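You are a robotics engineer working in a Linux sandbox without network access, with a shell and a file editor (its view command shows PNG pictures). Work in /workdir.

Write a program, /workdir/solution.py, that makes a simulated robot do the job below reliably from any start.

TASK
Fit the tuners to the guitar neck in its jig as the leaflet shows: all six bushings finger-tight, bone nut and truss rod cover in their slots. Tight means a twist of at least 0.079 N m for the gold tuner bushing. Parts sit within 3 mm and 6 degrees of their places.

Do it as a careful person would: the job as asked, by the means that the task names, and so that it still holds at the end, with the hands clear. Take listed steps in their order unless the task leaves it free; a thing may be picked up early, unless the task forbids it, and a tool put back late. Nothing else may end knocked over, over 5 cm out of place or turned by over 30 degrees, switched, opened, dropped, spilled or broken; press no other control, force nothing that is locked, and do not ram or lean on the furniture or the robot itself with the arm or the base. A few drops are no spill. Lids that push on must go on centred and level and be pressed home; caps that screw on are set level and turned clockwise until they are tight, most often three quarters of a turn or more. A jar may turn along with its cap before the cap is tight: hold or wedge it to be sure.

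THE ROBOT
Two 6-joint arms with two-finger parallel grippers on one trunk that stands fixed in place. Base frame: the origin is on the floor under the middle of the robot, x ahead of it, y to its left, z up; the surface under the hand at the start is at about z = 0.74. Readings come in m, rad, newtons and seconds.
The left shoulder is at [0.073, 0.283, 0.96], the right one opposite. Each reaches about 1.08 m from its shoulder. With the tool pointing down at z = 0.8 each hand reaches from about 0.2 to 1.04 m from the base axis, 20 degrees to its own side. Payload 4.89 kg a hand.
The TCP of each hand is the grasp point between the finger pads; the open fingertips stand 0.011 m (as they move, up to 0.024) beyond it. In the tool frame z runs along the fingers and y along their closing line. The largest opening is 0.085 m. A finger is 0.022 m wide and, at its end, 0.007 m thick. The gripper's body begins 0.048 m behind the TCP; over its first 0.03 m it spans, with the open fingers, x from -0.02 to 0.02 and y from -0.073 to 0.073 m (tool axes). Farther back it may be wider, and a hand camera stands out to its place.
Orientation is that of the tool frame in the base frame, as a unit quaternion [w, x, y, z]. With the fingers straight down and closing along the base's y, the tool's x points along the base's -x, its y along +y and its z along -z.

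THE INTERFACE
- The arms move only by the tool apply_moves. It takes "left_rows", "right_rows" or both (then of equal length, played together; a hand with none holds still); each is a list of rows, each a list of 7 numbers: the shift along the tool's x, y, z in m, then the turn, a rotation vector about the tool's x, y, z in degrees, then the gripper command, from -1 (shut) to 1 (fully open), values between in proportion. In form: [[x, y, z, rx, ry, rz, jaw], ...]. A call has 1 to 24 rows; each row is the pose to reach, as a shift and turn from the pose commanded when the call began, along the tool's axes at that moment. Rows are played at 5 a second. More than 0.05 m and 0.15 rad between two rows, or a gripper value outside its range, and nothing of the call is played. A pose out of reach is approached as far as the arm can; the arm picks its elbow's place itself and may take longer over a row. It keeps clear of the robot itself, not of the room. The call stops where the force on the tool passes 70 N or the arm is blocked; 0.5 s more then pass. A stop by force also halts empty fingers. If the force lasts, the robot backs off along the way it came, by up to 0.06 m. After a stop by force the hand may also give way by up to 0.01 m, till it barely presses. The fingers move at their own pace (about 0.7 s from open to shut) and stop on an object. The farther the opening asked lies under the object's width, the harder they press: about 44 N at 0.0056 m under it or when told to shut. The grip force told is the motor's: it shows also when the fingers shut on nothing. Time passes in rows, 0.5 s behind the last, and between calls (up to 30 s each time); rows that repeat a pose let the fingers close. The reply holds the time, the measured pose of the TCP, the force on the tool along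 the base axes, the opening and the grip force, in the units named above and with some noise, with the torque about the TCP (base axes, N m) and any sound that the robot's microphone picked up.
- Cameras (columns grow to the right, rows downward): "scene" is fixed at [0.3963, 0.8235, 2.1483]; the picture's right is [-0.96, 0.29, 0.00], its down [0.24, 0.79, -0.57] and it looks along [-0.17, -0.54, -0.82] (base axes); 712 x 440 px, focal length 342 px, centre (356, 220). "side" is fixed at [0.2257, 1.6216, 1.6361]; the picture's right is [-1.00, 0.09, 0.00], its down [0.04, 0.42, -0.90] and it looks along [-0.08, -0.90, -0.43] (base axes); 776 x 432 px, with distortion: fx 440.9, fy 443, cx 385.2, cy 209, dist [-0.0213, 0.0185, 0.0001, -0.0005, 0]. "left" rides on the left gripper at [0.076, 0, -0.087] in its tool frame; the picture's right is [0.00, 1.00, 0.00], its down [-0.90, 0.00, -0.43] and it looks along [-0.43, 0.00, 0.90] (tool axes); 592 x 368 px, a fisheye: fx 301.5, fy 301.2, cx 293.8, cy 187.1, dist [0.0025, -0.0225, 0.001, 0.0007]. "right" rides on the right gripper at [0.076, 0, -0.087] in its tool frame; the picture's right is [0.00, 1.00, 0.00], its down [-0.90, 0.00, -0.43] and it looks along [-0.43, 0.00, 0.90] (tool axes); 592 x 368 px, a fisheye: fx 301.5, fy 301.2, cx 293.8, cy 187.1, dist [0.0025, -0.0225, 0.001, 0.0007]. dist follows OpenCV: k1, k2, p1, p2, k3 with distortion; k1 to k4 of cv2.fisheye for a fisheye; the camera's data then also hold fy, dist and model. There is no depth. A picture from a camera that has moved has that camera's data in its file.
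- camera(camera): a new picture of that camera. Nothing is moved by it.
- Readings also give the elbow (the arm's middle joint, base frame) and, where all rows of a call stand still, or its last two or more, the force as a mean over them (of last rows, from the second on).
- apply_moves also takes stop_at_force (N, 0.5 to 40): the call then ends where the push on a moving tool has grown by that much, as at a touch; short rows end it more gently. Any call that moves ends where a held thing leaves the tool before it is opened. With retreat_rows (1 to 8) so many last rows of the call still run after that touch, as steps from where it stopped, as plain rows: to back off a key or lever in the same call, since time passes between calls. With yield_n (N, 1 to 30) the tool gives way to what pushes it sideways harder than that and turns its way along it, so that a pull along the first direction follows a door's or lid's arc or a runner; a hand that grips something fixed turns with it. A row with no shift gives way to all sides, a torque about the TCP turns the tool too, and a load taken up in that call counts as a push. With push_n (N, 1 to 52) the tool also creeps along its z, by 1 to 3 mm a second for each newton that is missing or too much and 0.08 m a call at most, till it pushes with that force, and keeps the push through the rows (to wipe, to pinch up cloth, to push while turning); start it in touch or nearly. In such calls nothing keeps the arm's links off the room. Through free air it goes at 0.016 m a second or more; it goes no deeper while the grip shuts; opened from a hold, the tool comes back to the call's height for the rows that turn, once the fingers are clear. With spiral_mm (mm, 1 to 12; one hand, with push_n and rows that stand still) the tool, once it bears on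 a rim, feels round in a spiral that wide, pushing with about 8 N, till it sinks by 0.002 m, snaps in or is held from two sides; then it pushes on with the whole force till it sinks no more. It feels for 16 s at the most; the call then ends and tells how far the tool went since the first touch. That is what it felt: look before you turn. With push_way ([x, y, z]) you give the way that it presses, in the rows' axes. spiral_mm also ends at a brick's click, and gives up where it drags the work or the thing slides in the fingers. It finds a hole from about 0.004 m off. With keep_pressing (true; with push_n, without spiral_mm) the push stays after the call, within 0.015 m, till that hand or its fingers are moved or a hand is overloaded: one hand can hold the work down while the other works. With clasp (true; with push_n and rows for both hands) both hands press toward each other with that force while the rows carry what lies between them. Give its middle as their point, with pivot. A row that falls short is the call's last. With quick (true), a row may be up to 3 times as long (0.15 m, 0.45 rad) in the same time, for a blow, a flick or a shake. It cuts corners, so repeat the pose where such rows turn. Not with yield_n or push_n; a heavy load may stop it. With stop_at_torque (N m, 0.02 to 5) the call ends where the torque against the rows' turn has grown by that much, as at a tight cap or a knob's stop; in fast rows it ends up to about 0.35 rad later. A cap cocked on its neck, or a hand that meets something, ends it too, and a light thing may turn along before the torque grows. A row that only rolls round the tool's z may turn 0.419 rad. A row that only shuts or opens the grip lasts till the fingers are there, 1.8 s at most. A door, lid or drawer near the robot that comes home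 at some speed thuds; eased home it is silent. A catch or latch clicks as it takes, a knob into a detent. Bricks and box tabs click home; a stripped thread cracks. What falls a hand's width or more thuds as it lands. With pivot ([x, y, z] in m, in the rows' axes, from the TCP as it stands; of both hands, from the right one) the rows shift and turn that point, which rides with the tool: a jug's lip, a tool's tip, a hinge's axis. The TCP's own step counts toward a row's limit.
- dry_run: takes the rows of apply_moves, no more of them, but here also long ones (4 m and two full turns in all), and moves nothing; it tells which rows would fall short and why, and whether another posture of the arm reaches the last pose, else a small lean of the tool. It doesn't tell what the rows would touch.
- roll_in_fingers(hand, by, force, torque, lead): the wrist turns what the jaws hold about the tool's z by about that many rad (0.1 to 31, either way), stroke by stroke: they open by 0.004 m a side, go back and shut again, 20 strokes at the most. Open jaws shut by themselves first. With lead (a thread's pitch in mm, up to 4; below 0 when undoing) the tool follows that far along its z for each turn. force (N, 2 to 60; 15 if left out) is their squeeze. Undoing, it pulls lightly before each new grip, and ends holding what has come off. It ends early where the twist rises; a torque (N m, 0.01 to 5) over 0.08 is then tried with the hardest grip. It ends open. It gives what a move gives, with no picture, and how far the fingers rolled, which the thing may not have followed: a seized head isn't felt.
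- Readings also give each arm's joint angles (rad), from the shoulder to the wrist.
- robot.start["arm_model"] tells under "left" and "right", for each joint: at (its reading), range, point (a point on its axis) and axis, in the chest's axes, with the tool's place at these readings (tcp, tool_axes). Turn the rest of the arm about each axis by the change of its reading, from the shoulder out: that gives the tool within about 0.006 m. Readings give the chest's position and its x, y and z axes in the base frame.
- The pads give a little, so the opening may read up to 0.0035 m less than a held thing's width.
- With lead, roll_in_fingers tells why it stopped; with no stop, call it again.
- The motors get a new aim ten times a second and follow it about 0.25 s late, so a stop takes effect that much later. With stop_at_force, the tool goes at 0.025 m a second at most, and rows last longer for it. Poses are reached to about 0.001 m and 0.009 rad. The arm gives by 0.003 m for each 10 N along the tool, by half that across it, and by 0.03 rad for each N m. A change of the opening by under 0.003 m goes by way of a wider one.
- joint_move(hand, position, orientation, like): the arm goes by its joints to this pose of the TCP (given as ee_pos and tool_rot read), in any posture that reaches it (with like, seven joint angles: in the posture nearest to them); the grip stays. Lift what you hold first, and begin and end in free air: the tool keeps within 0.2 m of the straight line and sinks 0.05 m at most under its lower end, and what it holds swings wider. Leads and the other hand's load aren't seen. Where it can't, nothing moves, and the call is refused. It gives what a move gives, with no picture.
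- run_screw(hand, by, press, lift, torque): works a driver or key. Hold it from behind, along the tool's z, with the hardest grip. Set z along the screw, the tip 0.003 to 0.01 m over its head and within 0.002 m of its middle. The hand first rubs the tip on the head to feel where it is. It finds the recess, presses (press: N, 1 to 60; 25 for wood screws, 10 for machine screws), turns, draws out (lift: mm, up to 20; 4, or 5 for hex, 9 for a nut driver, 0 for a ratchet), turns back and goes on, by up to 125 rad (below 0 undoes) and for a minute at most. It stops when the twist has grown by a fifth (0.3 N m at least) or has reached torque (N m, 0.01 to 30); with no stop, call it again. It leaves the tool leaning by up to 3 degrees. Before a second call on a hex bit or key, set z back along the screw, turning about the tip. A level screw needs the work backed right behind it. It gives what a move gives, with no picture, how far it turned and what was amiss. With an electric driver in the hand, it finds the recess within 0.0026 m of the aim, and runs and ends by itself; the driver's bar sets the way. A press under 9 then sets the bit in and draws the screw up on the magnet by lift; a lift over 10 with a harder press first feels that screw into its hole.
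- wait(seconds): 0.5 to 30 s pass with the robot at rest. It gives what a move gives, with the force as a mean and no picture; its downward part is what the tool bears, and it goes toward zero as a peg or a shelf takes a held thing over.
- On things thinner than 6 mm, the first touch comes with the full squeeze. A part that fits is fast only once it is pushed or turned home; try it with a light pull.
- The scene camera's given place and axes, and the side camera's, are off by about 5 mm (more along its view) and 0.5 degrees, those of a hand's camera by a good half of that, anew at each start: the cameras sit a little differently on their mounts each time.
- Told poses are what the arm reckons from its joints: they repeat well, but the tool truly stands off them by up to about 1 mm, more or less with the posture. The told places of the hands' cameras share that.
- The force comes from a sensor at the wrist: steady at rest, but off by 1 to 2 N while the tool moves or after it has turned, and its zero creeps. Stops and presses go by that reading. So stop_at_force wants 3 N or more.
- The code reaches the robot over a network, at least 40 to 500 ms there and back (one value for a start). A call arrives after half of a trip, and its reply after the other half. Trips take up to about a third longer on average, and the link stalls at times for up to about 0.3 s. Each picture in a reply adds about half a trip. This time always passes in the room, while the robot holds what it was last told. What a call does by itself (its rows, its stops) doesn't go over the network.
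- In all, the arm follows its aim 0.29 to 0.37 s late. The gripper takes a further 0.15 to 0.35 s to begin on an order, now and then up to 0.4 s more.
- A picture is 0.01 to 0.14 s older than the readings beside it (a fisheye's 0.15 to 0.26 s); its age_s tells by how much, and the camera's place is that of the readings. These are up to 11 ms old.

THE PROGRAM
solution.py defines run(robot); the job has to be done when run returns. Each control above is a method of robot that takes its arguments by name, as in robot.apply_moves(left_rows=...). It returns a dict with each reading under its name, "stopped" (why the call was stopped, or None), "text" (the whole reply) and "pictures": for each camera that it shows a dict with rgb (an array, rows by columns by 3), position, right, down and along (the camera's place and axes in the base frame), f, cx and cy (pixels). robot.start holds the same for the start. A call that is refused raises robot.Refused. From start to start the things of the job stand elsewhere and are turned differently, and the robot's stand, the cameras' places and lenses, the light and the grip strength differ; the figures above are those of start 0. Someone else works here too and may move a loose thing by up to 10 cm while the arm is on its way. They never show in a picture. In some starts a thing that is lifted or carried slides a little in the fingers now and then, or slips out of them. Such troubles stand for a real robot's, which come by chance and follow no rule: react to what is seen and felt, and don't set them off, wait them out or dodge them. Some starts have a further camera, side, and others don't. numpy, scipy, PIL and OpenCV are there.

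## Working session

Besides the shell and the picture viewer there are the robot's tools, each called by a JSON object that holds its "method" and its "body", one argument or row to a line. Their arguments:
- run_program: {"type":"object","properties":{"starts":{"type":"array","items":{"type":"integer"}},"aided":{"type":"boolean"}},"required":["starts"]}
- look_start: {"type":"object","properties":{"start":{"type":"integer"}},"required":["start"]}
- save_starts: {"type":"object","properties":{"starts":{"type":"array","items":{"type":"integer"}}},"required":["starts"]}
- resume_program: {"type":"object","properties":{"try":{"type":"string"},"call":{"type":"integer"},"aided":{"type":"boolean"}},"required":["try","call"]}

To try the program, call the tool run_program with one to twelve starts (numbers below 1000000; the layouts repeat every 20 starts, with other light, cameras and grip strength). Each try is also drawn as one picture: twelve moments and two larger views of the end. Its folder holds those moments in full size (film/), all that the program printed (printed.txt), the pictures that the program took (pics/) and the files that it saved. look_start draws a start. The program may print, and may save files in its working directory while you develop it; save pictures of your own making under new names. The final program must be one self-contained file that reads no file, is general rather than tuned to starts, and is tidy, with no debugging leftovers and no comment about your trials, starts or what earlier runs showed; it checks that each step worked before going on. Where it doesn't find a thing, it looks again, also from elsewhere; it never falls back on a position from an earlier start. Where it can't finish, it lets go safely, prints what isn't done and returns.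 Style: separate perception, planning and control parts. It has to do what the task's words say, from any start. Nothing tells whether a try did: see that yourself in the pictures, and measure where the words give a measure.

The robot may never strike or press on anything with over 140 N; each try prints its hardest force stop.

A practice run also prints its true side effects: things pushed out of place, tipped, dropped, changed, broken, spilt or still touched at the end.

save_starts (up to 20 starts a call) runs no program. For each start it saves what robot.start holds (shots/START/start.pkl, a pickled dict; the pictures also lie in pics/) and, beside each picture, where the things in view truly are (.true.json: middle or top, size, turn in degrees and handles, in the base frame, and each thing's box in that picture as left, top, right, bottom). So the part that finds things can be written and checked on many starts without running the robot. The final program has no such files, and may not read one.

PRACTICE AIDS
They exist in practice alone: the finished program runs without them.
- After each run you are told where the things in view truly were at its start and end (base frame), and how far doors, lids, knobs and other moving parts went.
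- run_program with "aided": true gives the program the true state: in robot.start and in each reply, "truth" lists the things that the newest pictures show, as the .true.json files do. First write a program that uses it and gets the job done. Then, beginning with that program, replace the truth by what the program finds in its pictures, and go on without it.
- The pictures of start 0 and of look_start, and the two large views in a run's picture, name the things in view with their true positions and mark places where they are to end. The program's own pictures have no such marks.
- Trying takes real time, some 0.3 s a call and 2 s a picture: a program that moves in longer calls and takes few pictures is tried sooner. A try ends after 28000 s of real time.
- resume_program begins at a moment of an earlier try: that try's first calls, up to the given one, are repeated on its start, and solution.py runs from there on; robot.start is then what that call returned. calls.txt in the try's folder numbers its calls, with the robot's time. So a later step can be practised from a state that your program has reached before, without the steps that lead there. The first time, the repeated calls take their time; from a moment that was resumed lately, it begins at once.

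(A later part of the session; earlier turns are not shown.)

```bash
cd /workdir && cat src/a_geometry.py src/b_shapes.py src/c_view.py
```

```text
"""Fits six tuners, the neck, six bushings, the bone nut and the truss rod cover, in the leaflet's order.

Parts of this file: geometry, the shapes of the things, perception, planning, control, and the job itself.
Lengths are in metres unless a name or a comment says otherwise.
"""
import functools
import heapq
import itertools

import cv2
import numpy as np
from scipy.optimize import least_squares
from scipy.spatial import ConvexHull
from scipy.spatial.transform import Rotation

# ======================================================================================================================
# Geometry
# ======================================================================================================================

MM = 0.001
X, Y, Z = np.eye(3)
DOWN = np.diag([-1.0, 1.0, -1.0])  # the tool with its fingers down and its camera toward the robot


def unit(v):
    v = np.asarray(v, float)
    return v / (np.linalg.norm(v, axis=-1, keepdims=True) + 1e-12)


def spin(vector):
    """The rotation matrix of a rotation vector."""
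    return cv2.Rodrigues(np.asarray(vector, float))[0]


def turn(axis, degrees):
    return spin(unit(axis) * np.radians(degrees))


def spin_of(matrix):
    return Rotation.from_matrix(matrix).as_rotvec()


def angle_between(a, b):
    return float(np.degrees(np.arctan2(np.linalg.norm(np.cross(a, b)), np.dot(a, b))))


def swing(a, b):
    """The smallest rotation that takes direction a to direction b."""
    axis = np.cross(a, b)
    return turn(axis if np.linalg.norm(axis) > 1e-9 else X, angle_between(a, b))


def mm(*values):
    return np.array(values, float) * MM


class Pose:
    """A place and an orientation. a @ b chains poses; a(points) takes points out of the frame a."""

    def __init__(self, p=(0, 0, 0), R=np.eye(3)):
        self.p, self.R = np.array(p, float), np.array(R, float)

    def __matmul__(self, other):
        return Pose(self(other.p), self.R @ other.R)

    def __call__(self, points):
        return np.asarray(points, float) @ self.R.T + self.p

    def local(self, points):
        return (np.asarray(points, float) - self.p) @ self.R

    def inverse(self):
        return Pose(-self.p @ self.R, self.R.T)

    def shifted(self, vector):
        return Pose(self.p + vector, self.R)

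    def backed(self, distance):
        return self.shifted(-distance * self.R[:, 2])

    def turned(self, matrix, about=None):
        about = self.p if about is None else about
        return Pose(about + matrix @ (self.p - about), matrix @ self.R)

    def halfway(self, other):
        return Pose((self.p + other.p) / 2, self.R @ spin(spin_of(self.R.T @ other.R) / 2))

    def gap(self, other):
        """How far another pose is, in metres and in degrees."""
        return np.linalg.norm(other.p - self.p), np.degrees(np.linalg.norm(spin_of(self.R.T @ other.R)))

    @property
    def yaw(self):
        level = swing(self.R[:, 2], Z) @ self.R
        return float(np.degrees(np.arctan2(level[1, 0], level[0, 0])))

    @property
    def tilt(self):
        return angle_between(self.R[:, 2], Z)


def upright(p, yaw=0.0):
    return Pose(p, turn(Z, yaw))


# ======================================================================================================================
# The shapes of the things (their measures in mm)
# ======================================================================================================================

TABLE = 0.74
WIDEST = 0.085


def oval(width, length=None, centre=(0, 0), count=24, fullness=2.0):
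    angles = np.arange(count) * 2 * np.pi / count
    ring = np.column_stack([np.cos(angles), np.sin(angles)])
    ring /= np.linalg.norm(ring, ord=fullness, axis=1, keepdims=True)
    return ring * (width / 2, (length or width) / 2) + centre


def oblong(width, length, radius=0.0, centre=(0, 0)):
    corners = []
    for quarter, signs in enumerate([(1, 1), (-1, 1), (-1, -1), (1, -1)]):
        for angle in np.radians(90 * quarter + np.linspace(0, 90, 5 if radius else 1)):
            corners.append(np.multiply(signs, [width / 2 - radius, length / 2 - radius])
                           + radius * np.array([np.cos(angle), np.sin(angle)]))
    return np.array(corners) + centre


def at_height(outline, height):
    return np.column_stack([outline, np.full(len(outline), height)])


def prism(outline, low, high):
    return np.vstack([at_height(outline, low), at_height(outline, high)])


def box(xs, ys, zs):
    return np.array(list(itertools.product(xs, ys, zs)), float)


class Solid:
    """A convex body, given by its corners."""

    def __init__(self, corners):
        self.hull = ConvexHull(np.asarray(corners) * MM)
        self.corners = self.hull.points[self.hull.vertices]
        self.planes = np.unique(self.hull.equations.round(7), axis=0)

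    def crossed(self, points, rays):
        """Which of the rays from these points pass through the body."""
        height = points @ self.planes[:, :3].T + self.planes[:, 3] + 0.1 * MM
        slope = rays @ self.planes[:, :3].T
        reach = -height / np.where(np.abs(slope) < 1e-9, 1e-9, slope)
        enter = np.where(slope < -1e-9, reach, 0).max(1)
        return np.where(slope > -1e-9, reach, np.inf).min(1) > enter

    def edges(self):
        """The ends of each edge and the normals of the two faces that meet in it."""
        hull = self.hull
        for face, neighbours in enumerate(hull.neighbors):
            for corner, other in enumerate(neighbours):
                first, second = hull.equations[[face, other], :3]
                if other > face and first @ second < 0.9999:
                    yield *hull.points[np.delete(hull.simplices[face], corner)], first, second

    def skin(self, spacing):
        """Points spread over the surface, with the corners among them."""
        points = [self.corners]
        for triangle in self.hull.points[self.hull.simplices]:
            count = int(np.linalg.norm(triangle - np.roll(triangle, 1, 0), axis=1).max() / spacing) + 1
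            a, b = np.nonzero(np.add.outer(np.arange(count + 1), np.arange(count + 1)) <= count)
            points.append(np.column_stack([a, b, count - a - b]) / count @ triangle)
        points = np.vstack(points)
        return np.vstack([self.corners, points[np.unique(np.round(points / spacing), axis=0, return_index=True)[1]]])


class Shape:
    """Convex bodies and lines drawn on them, with points spread along the edges that a camera may see."""

    def __init__(self, name, bodies, lines=(), spacing=1.5):
        self.name, self.solids = name, [Solid(corners) for corners in bodies]
        self.corners = np.vstack([solid.corners for solid in self.solids])
        extent = np.vstack([self.corners, *(line * MM for line, _ in lines)])
        self.middle = (extent.min(0) + extent.max(0)) / 2
        self.radius = np.linalg.norm(extent - self.middle, axis=1).max()
        edges = [(*edge, index) for index, solid in enumerate(self.solids) for edge in solid.edges()]
        for line, facing in lines:
            edges += [(a * MM, b * MM, facing, facing, -1) for a, b in zip(line, np.roll(line, -1, 0))]
        rows = []
        for a, b, first, second, index in edges:
            count = max(1, round(np.linalg.norm(b - a) / (spacing * MM)))
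            rows += [(a + (b - a) * (k + 0.5) / count, (b - a) / count, first, second, index) for k in range(count)]
        self.points, self.steps, self.first, self.second, self.owner = (np.array(column) for column in zip(*rows))
        self.sharp = (np.sum(self.first * self.second, 1) < 0.72) | (self.owner < 0)
        skins = [solid.skin(max(self.radius / 16, 2 * MM)) for solid in self.solids]
        self.skin, self.skin_owner = np.vstack(skins), np.repeat(range(len(skins)), [len(skin) for skin in skins])

    def bodies(self, pose):
        return [pose(solid.corners) for solid in self.solids]

    def visible(self, eye):
        """The indices of the edge points seen from a place in the shape's frame, and which of them are outline."""
        rays = eye - self.points
        first, second = np.sum(self.first * rays, 1) > 0, np.sum(self.second * rays, 1) > 0
        chosen = np.flatnonzero((first != second) | (first & self.sharp))
        for index, solid in enumerate(self.solids):
            hidden = solid.crossed(self.points[chosen], unit(rays[chosen])) & (self.owner[chosen] != index)
            chosen = chosen[~hidden]
        return chosen, (first != second)[chosen]


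# A tuner stands on its body, with its post up along z and its button toward -y.
TUNER = Shape("tuner", [
    np.vstack([prism(oblong(20, 22, 3.5), 0, 2), at_height(oblong(19.3, 21.3, 3.3), 12)]),
    prism(oval(9), 12, 19),
    np.vstack([prism(oval(6), 19, 38.5), at_height(oval(4), 40)]),
    prism(oval(4, count=12, centre=(0, 8)), 10.5, 22) @ np.array([[1, 0, 0], [0, 0, 1], [0, -1, 0]]),
    np.vstack([prism(oval(20.6, 16.2, (0, -29.5), fullness=2.25), 7, 9),
               prism(oval(18.4, 14, (0, -29.5), fullness=2.25), 5, 11)])])

# A bushing stands on its sleeve, with its hexagon up and two of the flats across y.
BUSHING = Shape("bushing", [prism(oval(9), 0, 3), prism(oval(15), 3, 4.2), prism(oval(13.6, count=6), 4.2, 11)],
                [(at_height(oval(7), 11), Z), (at_height(oval(7), 0), -Z)], spacing=1.0)

# The nut is long along y. Across its top run the strings' slots, with lands between them; they notch its sides.
NUT = Shape("nut", [prism(oblong(6, 43), 0, 8.6)])
LANDS_AND_SLOTS = np.arange(-21, 22, 3.5).clip(-20, 20)[:, None] * Y * MM
ON_TOP = box((-1, 0, 1), (0,), (8.6,))[:, None] * MM + LANDS_AND_SLOTS
ON_SIDE = box((3,), (0,), (8, 8.3, 8.6))[:, None] * MM + LANDS_AND_SLOTS

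# The cover stands on its tab and is long along x.
COVER = Shape("cover", [prism(oblong(17, 7), 0, 6),
                        np.vstack([prism(oval(38, 24, count=36, fullness=2.2), 6, 8.5),
                                   prism(oval(35, 21, count=36, fullness=2.2), 6, 10)])])

# The jig's frame lies amid the pockets on top of the blue block, the neck's amid the holes on top of the headstock.
# In both, x runs away from the heel. The board under the neck has the frame that the neck has on it.
HOLES = np.array([(along, across, 0) for along in (-38, 0, 38) for across in (-21, 21)]) * MM
BLOCK = Shape("block", [prism(oblong(124, 76), -21, 0)],
              [(at_height(oblong(21.3, 23.3, 3, hole[:2] / MM), 0), Z) for hole in HOLES], spacing=2.5)
PLANK = Shape("plank", [box((-591, 79), (-62, 62), (-33, -21))], spacing=4)
JIG = Shape("jig", [PLANK.corners / MM, BLOCK.corners / MM, box((-591, -485), (-50, 50), (-21, 23))], spacing=50)
BOARD = Shape("board", [box((-591, 79), (-45, 45), (-38, -26)), box((-40, 0), (-36, 36), (-26, -14)),
                        box((-571, -440), (-36, 36), (-26, -14))], spacing=50)


# Pale or golden marks: the jig's label; the neck's logo, its row of inlays, and the rings round its holes.
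LABEL = box((-300, -135), (24, 59), (-21,)) * MM
NECK_MARKS = [box((53, 62), (-24, 24), (0,)) * MM, box((-571, -180), (-3, 3), (10.5,)) * MM,
              *(at_height(oval(12), 0) * MM + hole for hole in HOLES)]

# The headstock's face has a pale binding round it and a pale rim round the cover's slot.
BINDING = np.array([(-90, 21.6), (-80, 25.2), (-70, 30.1), (-62, 34.7), (-52, 36.6), (0, 35), (50, 35.9), (59, 34.4),
                    (64, 29.6), (67.5, 20), (69.9, 5)])
FACE = Shape("face", [prism(oblong(21.1, 11, centre=(-69, 0)), -0.1, 0)],
             [(at_height(oblong(18.5, 8.3, centre=(-69, 0)), 0), Z),
              *((at_height(np.vstack([half, half[::-1] * (1, -1)]), 0), Z)
                for half in (BINDING, BINDING * (1.007, 1) + (0.6, 1.2)))])
FRETBOARD = Shape("fretboard", [np.vstack([box((-103.4,), (-22, 22), (5.3, 10.5)), box((-571,), (-29, 29), (5.3, 10.5))])],
                  [(at_height(oblong(1.8, 42, centre=(648 * 2 ** (-fret / 12) - 751.4, 0)), 11), Z) for fret in range(1, 13)],
                  spacing=3)
NECK = Shape("neck", [np.vstack([box((-60, 71), (-37.5, 37.5), (-14, 0)), box((-90,), (-22, 22), (-14, 0))]),
                      box((-96.6, -91), (-22, 22), (-14, 9)), box((-104, -96), (-22, 22), (-14, 5.3)),
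                      np.vstack([FRETBOARD.corners, FRETBOARD.corners - mm(0, 0, 19)]) / MM], spacing=50)

# The tray's frame is the middle of its red top. It bears six pegs, two rails and the nut's stand.
TRAY_TOP = Shape("tray", [prism(oblong(320, 146), -10, 0)], [(at_height(oblong(312, 138), 0), Z)], spacing=4)
WORK_PLACE = mm(60, -80, 0)
TRAY = Shape("tray", [prism(oblong(320, 146), -10, 0), prism(oblong(8, 26, centre=(-136, 36)), 0, 4),
                      *(prism(oblong(5, 28, centre=(x, -37)), 0, 7) for x in (-143.5, -128.5)),
                      *(prism(oval(5, centre=(x, y), count=8), 0, 8) for x in (-92, -46) for y in (-46, 0, 46))], spacing=50)


def fingertip(opening):
    """How far the fingertips stand beyond the TCP."""
    return (24.4 - 13.8 * ((opening / MM - 8) / 77) ** 2) * MM


def hand_bodies(opening):
    """The hand as convex bodies in the tool's frame, in mm: its fingers, its palm, and what lies behind them."""
    inner, tip = opening / MM / 2, fingertip(opening) / MM
    fingers, palm = [], [box((-20, 20), (-45, 45), (-80, -52))]
    for side in ((1, -1, 1), (1, 1, 1)):
        fingers += [box((-11, 11), (inner, inner + 7), (tip - 38, tip)) * side,
                    box((-11, 11), (inner + 7, inner + 14), (tip - 46, tip - 6)) * side]
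        palm.append(np.vstack([box((-18, 18), (inner + 6, inner + 33), (tip - 44,)),
                               box((-20, 20), (12, 64 + inner / 4), (-52, -75))]) * side)
    return fingers, palm, [prism(oval(80, count=12), -200, -95), box((-56, -20), (-15, 15), (-120, -83)),
                           box((20, 98), (-18, 18), (-115, -83))]


@functools.cache
def hand_skin(millimetres):
    """Points on the hand's surface at an opening."""
    return np.vstack([Solid(body).skin(spacing) for bodies, spacing in zip(hand_bodies(millimetres * MM), mm(3, 7, 9))
                      for body in bodies])


# Where the parts go, in the jig's frame. A bushing's seat is where it comes to rest on its post before it is turned.
HEADSTOCK = Pose(mm(0, 0, 22))
SEATS = {TUNER: [upright(hole - mm(0, 0, 4), 180 * (hole[1] > 0)) for hole in HOLES],
         BUSHING: [HEADSTOCK.shifted(hole + mm(0, 0, 3)) for hole in HOLES],
         NUT: [HEADSTOCK @ upright(mm(-100, 0, 5.3), 180)],
         COVER: [HEADSTOCK @ Pose(mm(-69, 0, -6))]}
THREAD, PITCH = 6 * MM, 1 * MM
TORQUE = 0.16  # N m, twice what counts as tight


# ======================================================================================================================
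# Perception
# ======================================================================================================================

class Camera:
    """Where a hand's camera sits on its tool."""

    def __init__(self, picture, tool):
        axes = Rotation.from_matrix(np.column_stack([picture[key] for key in ("right", "down", "along")]))
        self.mount = tool.inverse() @ Pose(picture["position"], axes.as_matrix())


class View:
    """One picture of a hand's camera, with the pose of the tool when it was taken."""

    def __init__(self, picture, tool, opening, camera):
        self.rgb, self.tool, self.opening, self.camera = picture["rgb"], tool, opening, camera
        self.focal = np.array([picture["f"], picture["fy"]])
        self.centre = np.array([picture["cx"], picture["cy"]])
        self.dist = np.array(picture["dist"])

    @property
    def pose(self):
        return self.tool @ self.camera.mount

    def bend(self, angle):
        k, square = self.dist, angle * angle
        return 1 + square * (k[0] + square * (k[1] + square * (k[2] + square * k[3])))

    def project(self, points):
        q = self.pose.local(points)
        radius = np.hypot(q[..., 0], q[..., 1]) + 1e-12
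        angle = np.minimum(np.arctan2(radius, q[..., 2]), 1.5)
        return q[..., :2] * (angle * self.bend(angle) / radius)[..., None] * self.focal + self.centre

    def rays(self, pixels):
        flat = (np.asarray(pixels, float) - self.centre) / self.focal
        radius = np.linalg.norm(flat, axis=-1) + 1e-12
        angle = radius
        for _ in range(6):
            angle = radius / self.bend(angle)
        side = flat * (np.sin(angle) / radius)[..., None]
        return np.concatenate([side, np.cos(angle)[..., None]], -1) @ self.pose.R.T

    def hit(self, pixels, height):
        """Where the rays of pixels meet a level plane."""
        rays, eye = self.rays(pixels), self.pose.p
        return eye + rays * ((height - eye[2]) / np.minimum(rays[..., 2], -1e-3))[..., None]

    def paint(self, bodies):
        """The pixels that convex bodies cover."""
        mask = np.zeros(self.rgb.shape[:2], np.uint8)
        for corners in bodies:
            cv2.fillConvexPoly(mask, cv2.convexHull(np.round(self.project(corners) * 8).astype(np.int32)), 1, shift=3)
        return mask

    def free(self):
        """1 for the pixels that show the room, 0 for the hand's own fingers and the picture's border."""
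        mask = self.paint(self.tool(body * MM) for bodies in hand_bodies(self.opening)[:2] for body in bodies)
        rows, columns = np.indices(mask.shape)
        mask[np.hypot(columns - self.centre[0], rows - self.centre[1]) > 1.0 * self.focal[0]] = 1
        mask[:2], mask[-2:] = 1, 1
        return 1 - mask

    def slopes(self):
        """The picture's relative change along its columns and its rows, for each of three mixes of colours."""
        smooth = cv2.GaussianBlur(self.rgb.astype(np.float32), (0, 0), 0.8)
        level = cv2.GaussianBlur(smooth, (0, 0), 3.0) + 14
        mixes = np.array([[0.33, 0.34, 0.33], [1.1, -1.1, 0], [0.4, 0.4, -0.8]], np.float32).T
        return [(cv2.Sobel(smooth, -1, *way, scale=1 / 8) / level) @ mixes for way in ((1, 0), (0, 1))]

    def gold(self):
        """From 0 to 1: how much each pixel looks like brass, in shade or in glare."""
        (red, blue), green = tints(self.rgb), self.rgb[..., 1].copy()
        yellow = (np.clip((-blue - 0.5) / 0.35, 0, 1) * (red < 0.75)).astype(np.float32)
        glint = cv2.morphologyEx(yellow, cv2.MORPH_CLOSE, disc(4)) * (green > 1.15 * cv2.medianBlur(green, 61))
        return np.max([yellow, glint, np.clip((green - 215.0) / 25, 0, 1)], axis=0).astype(np.float32)

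    def contrast(self, pixels, normals):
        """How sharply the picture changes at pixels across the given normals, less its change along the edge."""
        columns, rows = (sample(slope, pixels) for slope in self.slopes)
        across = np.linalg.norm(columns * normals[..., :1] + rows * normals[..., 1:], axis=-1)
        along = np.linalg.norm(columns * normals[..., 1:] - rows * normals[..., :1], axis=-1)
        return np.maximum(across - along, 0)


def disc(radius):
    return (np.hypot(*np.ogrid[-radius:radius + 1, -radius:radius + 1]) <= radius + 0.3).astype(np.uint8)


def sample(image, pixels, method=cv2.INTER_LINEAR):
    """An image's values at pixels that lie between its own."""
    grid = np.asarray(pixels, np.float32)
    values = cv2.remap(image, grid if grid.ndim == 3 else grid.reshape(-1, 1, 2), None, method)
    return values.reshape(*grid.shape[:-1], *image.shape[2:])


class Flat:
    """A view redrawn as a map of a plane, or of a relief: its columns run along the frame's x, its rows along its y."""

    def __init__(self, view, frame, size, pitch, relief=None):
        self.frame, self.pitch = frame, pitch
        self.half = np.round(np.array(size) / pitch / 2).astype(int)
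        rows, columns = np.indices(2 * self.half[::-1] + 1)
        self.points = self.point(np.dstack([columns, rows]))
        if relief:
            self.points[..., 2] += relief.height(self.points)
        self.pixels = view.project(self.points)
        self.free = sample(view.free, self.pixels, cv2.INTER_NEAREST) > 0
        self.rays = unit(view.pose.p - self.points)
        self.rgb = sample(view.rgb, self.pixels, cv2.INTER_CUBIC).astype(np.float32)

    @property
    def light(self):
        return np.log(np.maximum(self.rgb[..., 1:].sum(2), 0) + 20)

    def point(self, cells):
        flat = (np.asarray(cells) - self.half) * self.pitch
        return self.frame(np.concatenate([flat, np.zeros_like(flat[..., :1])], -1))

    def cell(self, points):
        return self.frame.local(points)[..., :2] / self.pitch + self.half


def tints(rgb):
    """How red and how blue colours are beside their green, as logarithms."""
    red, green, blue = np.moveaxis(np.log(np.maximum(rgb, 0) + 4.0), -1, 0)
    return red - green, blue - green


class Relief:
    """The heights of convex bodies over the bench, on a grid round a place."""

    def __init__(self, bodies, centre, half=0.3, pitch=MM):
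        self.corner, self.pitch, self.margins = np.asarray(centre)[:2] - half, pitch, {}
        self.grid = np.full((int(2 * half / pitch),) * 2, TABLE, np.float32)
        for corners in sorted(bodies, key=lambda corners: corners[:, 2].max()):
            outline = cv2.convexHull(np.round((corners[:, :2] - self.corner) / pitch * 8).astype(np.int32))
            cv2.fillConvexPoly(self.grid, outline, float(corners[:, 2].max()), shift=3)

    def height(self, points, margin=0):
        """The heights under points, with the bodies widened (or narrowed) by so many cells."""
        if margin not in self.margins:
            self.margins[margin] = (cv2.dilate if margin > 0 else cv2.erode)(self.grid, disc(abs(margin)))
        cells = np.clip((points[..., :2] - self.corner) / self.pitch + 0.5, 0, len(self.grid) - 1).astype(int)
        return self.margins[margin][cells[..., 1], cells[..., 0]]

    def hides(self, points, rays):
        """Which points lie behind a body for an eye that is along the rays from them."""
        steps = (points + rays * length for length in mm(4, 10, 18, 28, 40, 55))
        return np.any([step[..., 2] < self.height(step) for step in steps], axis=0)

    def gap(self, points, margin=0):
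        """How far points stand above the bodies at the least."""
        return float((points[:, 2] - self.height(points, margin)).min())
```

```bash
cd /workdir && cat src/d1_fit.py src/d2_bench.py src/d3_parts.py
```

```text
# ---- Fitting a shape to the edges in pictures

def trace(view, shape, pose):
    """The edge points of a shape that a view shows: their places, pixels, normals, and lengths in pixels."""
    chosen, outline = shape.visible(pose.local(view.pose.p))
    points, steps = pose(shape.points[chosen]), shape.steps[chosen] @ pose.R.T
    pixels, ahead = view.project(np.stack([points, points + steps]))
    lengths = np.linalg.norm(ahead - pixels, axis=1) * np.where(outline, 1.0, 0.7)
    normals = unit((ahead - pixels) @ [[0, 1], [-1, 0]])
    shown = sample(view.free, pixels, cv2.INTER_NEAREST) > 0
    return points[shown], pixels[shown], normals[shown], lengths[shown]


def belief(contrast):
    """From 0 to 1: how sure an edge of that contrast is."""
    return contrast ** 2 / (contrast ** 2 + 0.03 ** 2)


def agreement(view, shape, pose):
    """The mean belief in a shape's edges in a view, and their whole length in pixels."""
    _, pixels, normals, lengths = trace(view, shape, pose)
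    if len(pixels) < 8:
        return 0.0, 0.0
    offsets = np.linspace(-2, 2, 17)
    contrast = view.contrast(pixels + offsets[:, None, None] * normals, normals[None])
    beliefs = belief(contrast.max(0)) * np.exp(-(offsets[contrast.argmax(0)] / 0.9) ** 2 / 2)
    return float(np.average(beliefs, weights=lengths)), float(lengths.sum())


def mean_agreement(views, shape, pose):
    means, lengths = np.array([agreement(view, shape, pose) for view in views]).T
    return means @ lengths / lengths.sum() if lengths.sum() > 30 else 0.0


def evidence(views, shape, pose):
    """Grows with each edge of the shape that the views show, and falls with each that they do not."""
    score = sum((mean - 0.3) * length for mean, length in (agreement(view, shape, pose) for view in views))
    if shape is BUSHING:
        score += sum(np.sum(2 * brass(view, pose) - 1) for view in views) / 4
    if shape is NUT:
        score += sum(400 * np.clip(depth, 0, 0.3) - 20 for depth in slot_depths(views, pose))
    return score


def slot_depths(views, pose):
    """How much darker than their lands a nut's slots look in each view, on the face that is up."""
    rows = ON_TOP if pose.tilt < 45 else ON_SIDE * (np.sign(pose.R[2, 0]), 1, 1)
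    for view in views if pose.tilt < 135 else ():
        pixels = view.project(pose(rows))
        shown = sample(view.free, pixels, cv2.INTER_NEAREST).all(0)
        whole = shown[:-1:2] & shown[2::2]
        if whole.sum() >= 3:
            light = np.log(sample(view.rgb, pixels)[..., 1].mean(0) + 10)
            yield np.median(((light[:-1:2] + light[2::2]) / 2 - light[1::2])[whole])


def brass(view, pose):
    """How golden the pixels are that a bushing at this pose would cover, its bore left out."""
    eye = pose.local(view.pose.p)
    mask = view.paint(BUSHING.bodies(pose)) & view.free
    if not 0 < eye[2] < 11 * MM:
        mask &= 1 - view.paint([pose(at_height(oval(7), 11 * (eye[2] > 0)) * MM)])
    return view.gold[mask > 0]


def refine(views, shape, pose, reaches=(3, 2, 1.5, 1.5), give=(5, 5, 5, 15, 15, 15), axes=np.eye(3), about=None):
    """Draws a pose onto the edges near it. give: its leeway along and about the given axes, in mm and degrees."""
    scale = np.concatenate([np.array(give[:3]) * MM, np.radians(give[3:])])
    about = shape.middle if about is None else about
    moved = np.zeros(6)
    for reach in reaches:
        offsets = np.linspace(-reach, reach, 13)
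        slopes, misses, weights = [], [], []
        for view in views:
            points, pixels, normals, lengths = trace(view, shape, pose)
            if len(points) < 8:
                continue
            contrast = view.contrast(pixels + offsets[:, None, None] * normals, normals[None])
            pull = (contrast * np.exp(-(offsets / reach) ** 2 / 2)[:, None]) ** 4 + 1e-16
            nudged = view.project(points + 0.1 * MM * axes.T[:, None])
            shifts = np.sum((nudged - pixels) * normals, -1).T / (0.1 * MM)
            slopes.append(np.hstack([shifts, np.cross((points - pose(about)) @ axes, shifts)]) * scale)
            misses.append(offsets @ pull / pull.sum(0))
            weights.append(lengths * belief(contrast.max(0)) / 3)
        if not slopes:
            break
        slopes, misses, weights = np.vstack(slopes), np.concatenate(misses), np.concatenate(weights)
        step, trust = np.zeros(6), weights
        for _ in range(3):
            step = np.linalg.solve(slopes.T * trust @ slopes + np.eye(6), slopes.T * trust @ misses - moved)
            trust = weights / (1 + ((misses - slopes @ step) / (0.4 * reach)) ** 2)
        moved += step
        pose = pose.turned(spin(axes @ (step * scale)[3:]), pose(about)).shifted(axes @ (step * scale)[:3])
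    return pose


def search(view, shape, turns, place, radius, keep=6):
    """Slides the shape, in each of the given turns, over the picture round a place; returns its best poses."""
    centre, eye = view.project(place), view.pose.p
    scale = view.focal[0] / np.linalg.norm(place - eye)
    stride = 2 if shape.radius * scale > 25 else 1
    span = int(radius * scale / stride) + 1
    half = span * stride + int(shape.radius * scale * 1.5) + 4
    patch = np.dstack(np.indices((2 * half + 1,) * 2)[::-1]) - half + centre
    angles = np.arange(8) * np.pi / 8
    maps = np.array([cv2.GaussianBlur(belief(view.contrast(patch, np.array([np.cos(a), np.sin(a)], np.float32))),
                                      (0, 0), 0.7 * stride) for a in angles])
    maps = np.where(sample(view.free, patch, cv2.INTER_NEAREST), maps - 0.2, 0).astype(np.float32)
    windows = np.lib.stride_tricks.sliding_window_view(maps, (2 * span * stride + 1,) * 2, axis=(1, 2))
    found = []
    for matrix in turns:
        pose = Pose(place - matrix @ shape.middle, matrix)
        _, pixels, normals, lengths = trace(view, shape, pose)
        if len(pixels) < 8:
            continue
        picks = np.searchsorted(np.cumsum(lengths), (np.arange(70) + 0.5) / 70 * lengths.sum())
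        columns, rows = np.clip(np.round(pixels[picks] - centre).astype(int) + half - span * stride,
                                0, windows.shape[1] - 1).T
        bins = np.round(np.arctan2(normals[picks, 1], normals[picks, 0]) / np.pi * 8).astype(int) % 8
        scores = windows[bins, rows, columns, ::stride, ::stride].mean(0) * lengths.sum()
        row, column = np.unravel_index(scores.argmax(), scores.shape)
        spot = view.hit(centre + (np.array([column, row]) - span) * stride, place[2])
        found.append((scores.max(), pose.shifted(spot - place)))
    best = []
    for _, pose in sorted(found, key=lambda entry: -entry[0]):
        if len(best) < keep and not any(alike(shape, pose, other, 3 * MM, 17) for other in best):
            best.append(pose)
    return best


def alike(shape, first, second, distance, degrees):
    return (np.linalg.norm(first(shape.middle) - second(shape.middle)) < distance
            and first.gap(second)[1] < degrees)


# ---- The large things on the bench

def largest_patch(views, frame, size, test):
    """The places on a plane of the largest patch whose colours pass a test in most of the views that show it."""
    flats = [Flat(view, frame, size, 2 * MM) for view in views]
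    votes = sum(flat.free * np.where(test(flat.rgb, view), 1.0, -0.9) for view, flat in zip(views, flats))
    mask = cv2.morphologyEx((votes > 0).astype(np.uint8), cv2.MORPH_OPEN, np.ones((5, 5), np.uint8))
    count, labels, stats, _ = cv2.connectedComponentsWithStats(mask)
    if count < 2:
        return np.zeros((0, 3))
    return flats[0].point(np.argwhere(labels == 1 + stats[1:, cv2.CC_STAT_AREA].argmax())[:, ::-1])


def rectangle(points):
    """The pose of the smallest level rectangle round points, with its x along the longer sides, and its measures."""
    centre, sides, yaw = cv2.minAreaRect((points[:, :2] / MM).astype(np.float32))
    return upright([*mm(*centre), points[0, 2]], yaw + 90 * (sides[0] < sides[1])), mm(max(sides), min(sides))


def find_slab(views, height, test, measures):
    """The pose of a level rectangle of a colour and of about the given measures, or None."""
    points = largest_patch(views, Pose([0.7, 0, height]), (0.9, 1.2), test)
    if len(points) < 50:
        return None
    pose, found = rectangle(points)
    return pose if np.abs(found - measures).max() < 25 * MM else None


def find_tray(views):
    """The red tray, with its pegs toward the robot."""
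    tray = find_slab(views, TABLE + 10 * MM, lambda rgb, _: tints(rgb)[0] > 0.68, mm(312, 138))
    return tray and facing(tray, X)


def find_jig(views):
    """The jig, by its blue block and the side of that on which its plank lies."""
    block = find_slab(views, TABLE + 33.5 * MM, lambda rgb, _: np.subtract(*tints(rgb)) < -0.15, mm(124, 76))
    return block and max(block, facing(block, -block.R[:, 0]), key=lambda way: sum(
        evidence([view], PLANK, fit_slab([view], PLANK, way) or way) for view in views))


def facing(pose, direction):
    """A pose or the same turned half round, whichever has its x nearer to a direction."""
    return pose if pose.R[:, 0] @ direction > 0 else pose @ upright((0, 0, 0), 180)


def fit_slab(views, shape, pose, rise=0.01, least=0.35):
    """Draws a level shape onto its edges. Returns its pose, or None if the views agree with it less than they must."""
    pose = refine(views, shape, pose, (8, 6, 4, 2, 1.5, 1.5), (5, 5, rise, 0.01, 0.01, 3), about=np.zeros(3))
    return pose if mean_agreement(views, shape, pose) > least else None


def search_slab(views, shape, pose):
    """The best pose of a level shape that may have been moved away from a pose."""
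    turns = [turn(Z, yaw) @ pose.R for yaw in range(-20, 21, 2)]
    starts = [pose, *search(views[0], shape, turns, pose(shape.middle), 0.08)]
    fits = filter(None, (fit_slab(views, shape, start) for start in starts))
    return max(fits, key=lambda fit: mean_agreement(views, shape, fit), default=pose)


def find_leaflet(views, around):
    """The leaflet, a card that leans back from its foot, as a stair of boxes."""
    paper = largest_patch(views, Pose([*around[:2], TABLE]), (0.9, 1.0),
                          lambda rgb, view: rgb[..., 2] > 1.55 * np.percentile(view.rgb[..., 2], 75))
    if len(paper) < 2000:
        return []
    outline = paper[ConvexHull(paper[:, :2]).vertices]
    sides = np.roll(outline, -1, 0) - outline
    foot = np.argmax(-sides[:, 1] * (np.abs(sides[:, 0]) < 0.7 * np.abs(sides[:, 1])))
    frame = upright(outline[foot], np.degrees(np.arctan2(sides[foot, 0], -sides[foot, 1])))
    depth, along, _ = frame.local(paper).T / MM
    ends = along[depth < 40].min() - 10, along[depth < 40].max() + 10
    return [frame(box((height / 1.6 - 15, 220), ends, (0, height)) * MM) for height in range(20, 300, 20)]


def ring_map(flat):
    """High where the map shows the bright ring of a tuner hole."""
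    half = int(8.5 * MM / flat.pitch)
    radius = np.hypot(*np.mgrid[-half:half + 1, -half:half + 1]) * flat.pitch / MM
    bands = [np.exp(-0.5 * ((radius - middle) / 0.45) ** 2) for middle in (5.7, 7.1, 4.2)]
    kernel = sum(share * band / band.sum() for share, band in zip((1, -0.75, -0.25), bands))
    return cv2.filter2D(np.log(flat.rgb[..., :2].sum(2) + 20), -1, kernel.astype(np.float32)) * flat.free


def ring_pattern(view, around, size, turns):
    """Where the six rings show best in a level area round a pose, as (how well, the headstock's pose)."""
    flat, best = Flat(view, around, size, 0.7 * MM), (0.0, None)
    rings = cv2.dilate(np.clip(ring_map(flat), 0, 0.25), np.ones((4, 4), np.uint8))
    for degrees in turns:
        shifts = np.round(HOLES @ turn(Z, degrees).T / flat.pitch).astype(int)
        score = np.sort([np.roll(rings, (-y, -x), (0, 1)) for x, y, _ in shifts], axis=0)[:4].mean(0)
        if score.max() > best[0]:
            cell = np.unravel_index(score.argmax(), score.shape)[::-1]
            best = (score.max(), Pose(flat.point(cell), around.R @ turn(Z, degrees)))
    return best


def find_headstock(views, around, size, turns, rises):
    """Searches each view for the headstock at some heights round a pose. Returns its pose or None."""
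    for view in views:
        patterns = [ring_pattern(view, around.shifted(Z * rise), size, turns) for rise in rises]
        for score, rough in sorted(patterns, key=lambda pattern: -pattern[0]):
            if neck := score > 0.03 and fit_headstock([view], rough, (9, 9, 20, 5, 2, 9)):
                face = refine([view], FACE, neck, (4, 3, 2, 1.5), (2, 2, 2, 3, 3, 2))
                if mean_agreement([view], FACE, face) > 0.43:
                    return neck
    return None


def ring_pixels(view, neck, reach):
    """For each hole's ring that a view shows within reach of its expected place: its number and its pixel."""
    flat = Flat(view, neck, (0.096 + 2 * reach, 0.062 + 2 * reach), 0.25 * MM)
    rings, span, found = ring_map(flat), int(reach / flat.pitch), []
    for number, (column, row) in enumerate(np.round(flat.cell(neck(HOLES))).astype(int)):
        window = rings[row - span:row + span + 1, column - span:column + span + 1]
        down, right = np.unravel_index(window.argmax(), window.shape)
        row, column = row - span + down, column - span + right
        if window.max() > 0.1 and max(abs(down - span), abs(right - span)) < span:
            near = rings[row - 1:row + 2, column - 1:column + 2]
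            fine = [(line[2] - line[0]) / (2 * (2 * line[1] - line[0] - line[2]) + 1e-9) for line in (near[1], near[:, 1])]
            found.append((number, view.project(flat.point(np.add([column, row], fine)))))
    return found


def fit_headstock(views, neck, give=(9, 9, 9, 0, 0, 9), camera=None):
    """The neck's pose from its six rings; with a camera, that camera's place on its tool as well.

    give is the leeway along and about the neck's axes, in mm and degrees. Returns None if the rings do not agree.
    """
    scale = np.concatenate([mm(*give[:3]), np.radians(give[3:]), mm(3, 3, 8), np.radians([0.5, 0.5, 0.5])])
    mount, values = camera.mount if camera else None, np.zeros(12 if camera else 6)

    def apply(values):
        change = values * scale[:len(values)]
        if camera:
            camera.mount = mount @ Pose(change[6:9], spin(change[9:]))
        return neck @ Pose(change[:3], spin(change[3:6]))

    def misses(values):
        holes = apply(values)(HOLES)
        return np.concatenate([view.project(holes[number]) - pixel for view, number, pixel in seen] + [0.3 * values])

    for reach in mm(9, 4, 2):
        seen = [(view, *ring) for view in views for ring in ring_pixels(view, apply(values), reach)]
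        if len(seen) < (15 if camera else 4):
            break
        values = least_squares(misses, values, loss="soft_l1", f_scale=0.4).x
    else:
        if np.median(np.abs(misses(values)[:2 * len(seen)])) < 0.5:
            return apply(values)
    apply(0 * values)
    return None


def fit_fretboard(views, neck):
    """Turns the neck's pose about its headstock onto the edges of its fretboard. None if the views do not show it."""
    neck = refine(views, FRETBOARD, neck, (10, 8, 6, 4, 2, 1.5, 1.5), (0.5, 0.01, 0.01, 0.01, 1, 1), neck.R, np.zeros(3))
    return neck if mean_agreement(views, FRETBOARD, neck) > 0.3 else None


# ---- The loose parts

GOLDEN, ROUND, LONG = (BUSHING,), (TUNER, COVER), (NUT,)  # the parts that a kind of spot in a picture may be


class Lead:
    """A place where a loose part of some kind may lie. Once it has been looked at closely it has a shape and a pose."""

    def __init__(self, place, strength, kind):
        self.place, self.strength, self.kind = place, strength, kind
        self.shape = self.pose = None

    def identify(self, shape, pose):
        self.shape, self.pose, self.place, self.kind = shape, pose, pose(shape.middle), (shape,)
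        return self

    def bodies(self):
        if self.shape:
            return self.shape.bodies(self.pose)
        width, height = {GOLDEN: (20, 12), LONG: (44, 6)}.get(self.kind, (40, 42))
        return [prism(oval(width, count=12), -10, height) * MM + self.place]


def apart(first, second):
    """The level distance between places."""
    return np.linalg.norm((np.asarray(first) - second)[..., :2], axis=-1)


def spot_map(image, flat, radius):
    """High where an image over a map has a round bright spot of about this radius."""
    width, free = radius / flat.pitch, flat.free.astype(np.float32)
    smooth = cv2.GaussianBlur(image * free, (0, 0), width) / (cv2.GaussianBlur(free, (0, 0), width) + 1e-6)
    xx, xy, yy = (cv2.Sobel(smooth, -1, dx, 2 - dx, scale=width ** 2 / 4) for dx in (2, 1, 0))
    return np.maximum(-(xx + yy) / 2 - 0.7 * np.hypot((xx - yy) / 2, xy), 0)


def bar_map(flat):
    """High where a map has a bright bar as long and as wide as the nut."""
    rim, (rows, columns) = int(40 * MM / flat.pitch), flat.free.shape
    thick = np.pad(cv2.morphologyEx(flat.light, cv2.MORPH_OPEN, disc(1)), rim, mode="edge")
    cells, bars = np.dstack(np.mgrid[-6:7, -6:7][::-1]) * flat.pitch, []
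    for degrees in range(0, 180, 10):
        way = turn(Z, degrees)[:2, :2]
        kernel = np.exp(-0.5 * np.sum((cells @ way / mm(3.5, 1)) ** 2, -1)).astype(np.float32)
        smooth = cv2.filter2D(thick, -1, kernel / kernel.sum())

        def at(along, across):
            column, row = np.round(way @ mm(along, across) / flat.pitch).astype(int) + rim
            return smooth[row:row + rows, column:column + columns]

        around = [at(-31, 0), at(31, 0), *((at(-10, side) + at(10, side)) / 2 for side in (-9, 9))]
        bars.append(np.min([at(-15, 0), at(0, 0), at(15, 0)], axis=0) - np.max(around, axis=0))
    return np.maximum(np.max(bars, axis=0), 0)


def find_leads(views, place, radius, ground, clutter):
    """The spots that views show on the ground round a place, strongest first. Those on clutter count less."""
    sums, weights = 0, 1e-3
    for view in views:
        flat = Flat(view, Pose([*place[:2], 7 * MM]), (2 * radius + 0.06,) * 2, 1.25 * MM, ground)
        spots = np.array([spot_map(np.clip(-tints(flat.rgb)[1], 0, 2), flat, 4.5 * MM),
                          np.maximum(spot_map(flat.light, flat, 5 * MM), spot_map(flat.light, flat, 10 * MM)),
                          0.3 * bar_map(flat)])
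        covered = sample(cv2.dilate(view.paint(clutter), disc(3)), flat.pixels, cv2.INTER_NEAREST)
        shown = np.array([cv2.erode(flat.free.astype(np.uint8), disc(radius)) for radius in (4, 4, 14)])
        steep = flat.rays[..., 2]  # seen from straight above, brass is white with glare
        weight = shown * np.array([steep ** 8 * (1.01 - steep) * 10, steep ** 10, steep ** 10])
        weight *= ~ground.hides(flat.points, flat.rays)
        sums, weights = sums + weight * spots * (1 - 0.8 * covered), weights + weight
    leads = []
    for kind, strength in zip((GOLDEN, ROUND, LONG), (sums / weights).astype(np.float32)):
        peaks = (strength == cv2.dilate(strength, disc(8))) & (strength > 0.03) & (apart(flat.points, place) < radius)
        leads += [Lead(spot, float(value), kind) for spot, value in zip(flat.points[peaks], strength[peaks])]
    return sorted(leads, key=lambda lead: -lead.strength)


# For each shape: the leans in which it lies still on a level surface, and others that it has when propped on something.
STEADY = {TUNER: [turn(X, 0), turn(Y, 90), turn(Y, -90), turn(X, -90)],
          BUSHING: [turn(X, 0), turn(X, 180), turn(X, 46), turn(X, 102)],
          NUT: [turn(X, 0), turn(Y, 90), turn(Y, -90), turn(Y, 180)],
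          COVER: [turn(X, 0), turn(X, 180), turn(X, 35), turn(X, -35)]}
PROPPED = {TUNER: [turn(X, 20), turn(X, -20), turn(Y, 20), turn(Y, -20)],
           BUSHING: [turn(X, 92) @ turn(Z, 30)], NUT: [], COVER: []}


def resting_turns(shape):
    """The orientations in which a part may lie, coarsely spaced."""
    turns = []
    for lean in STEADY[shape] + PROPPED[shape]:
        level = abs(lean[2, 2]) > 0.99
        step = {BUSHING: 10 if level else 15, NUT: 6}.get(shape, 10)
        span = {BUSHING: 60, COVER: 180, NUT: 180}.get(shape, 360) if level else 360
        turns += [turn(Z, yaw) @ lean for yaw in range(0, span, step)]
    return turns


def lower(view, shape, pose, ground):
    """Slides a pose along a view's line of sight until it rests on the ground."""
    ray = unit(pose(shape.middle) - view.pose.p)
    for _ in range(2):
        pose = pose.shifted(ray * ground.gap(pose(shape.skin), -2) / -ray[2])
    return pose


def steadied(shape, pose):
    """The nearest pose in which the part would lie still on a level surface, and how far it is in degrees."""
    up = pose.R[2]
    ups = [lean[2] for lean in STEADY[shape]]
    if shape is BUSHING:
        ups = [np.array([*unit(up[:2]) * np.hypot(*other[:2]), other[2]]) for other in ups]
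    nearest = max(ups, key=lambda other: other @ up)
    return pose.turned(swing(pose.R @ nearest, Z), pose(shape.middle)), angle_between(nearest, up)


def polish(views, shape, pose, ground):
    """Fits a part freely and as lying still, and returns the better fit as (score, pose)."""
    free = refine(views, shape, pose, give=(5, 5, 3, 10, 10, 15))
    still, lean = steadied(shape, free)
    fits = [({TUNER: 0.9, NUT: 0.75}.get(shape, 0.8), free)]
    if lean < 25:
        still = lower(views[0], shape, still, ground)
        fits.append((1.0, refine(views, shape, still, (2, 1.5, 1.5), (3, 3, 0.1, 0.01, 0.01, 10))))

    def score(weight, pose):
        points = pose(shape.skin)
        afloat = max(ground.gap(points, 2), -ground.gap(points, -2), 1.5 * MM) - 1.5 * MM
        return weight * evidence(views, shape, pose) * max(1 - afloat / (15 * MM), 0.7)

    return max(((score(*fit), fit[1]) for fit in fits), key=lambda fit: fit[0])


def locate(views, shape, place, ground):
    """The best fit of a shape near a place, as (score, pose). The first view looks straight down."""
    turns, starts = resting_turns(shape), []
    for standing in (True, False):
        leans = [matrix for matrix in turns if (matrix[2, 2] > 0.9) == standing]
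        starts += search(views[0], shape, leans, place, 0.7 * shape.radius + 2 * MM, 30 if shape is BUSHING else 6)
    starts = [refine(views, shape, lower(views[0], shape, pose, ground), (4, 2), (4, 4, 1, 3, 3, 8)) for pose in starts]
    starts = sorted(starts, key=lambda pose: -evidence(views, shape, pose))[:4]
    if shape is NUT and starts:  # its outline is much the same on whichever side it lies
        best = starts[0]
        starts += [best.turned(turn(best.R[:, 1], roll), best(NUT.middle)) for roll in (90, 180, 270)]
    return max((polish(views, shape, pose, ground) for pose in starts), key=lambda fit: fit[0], default=(0, None))
```

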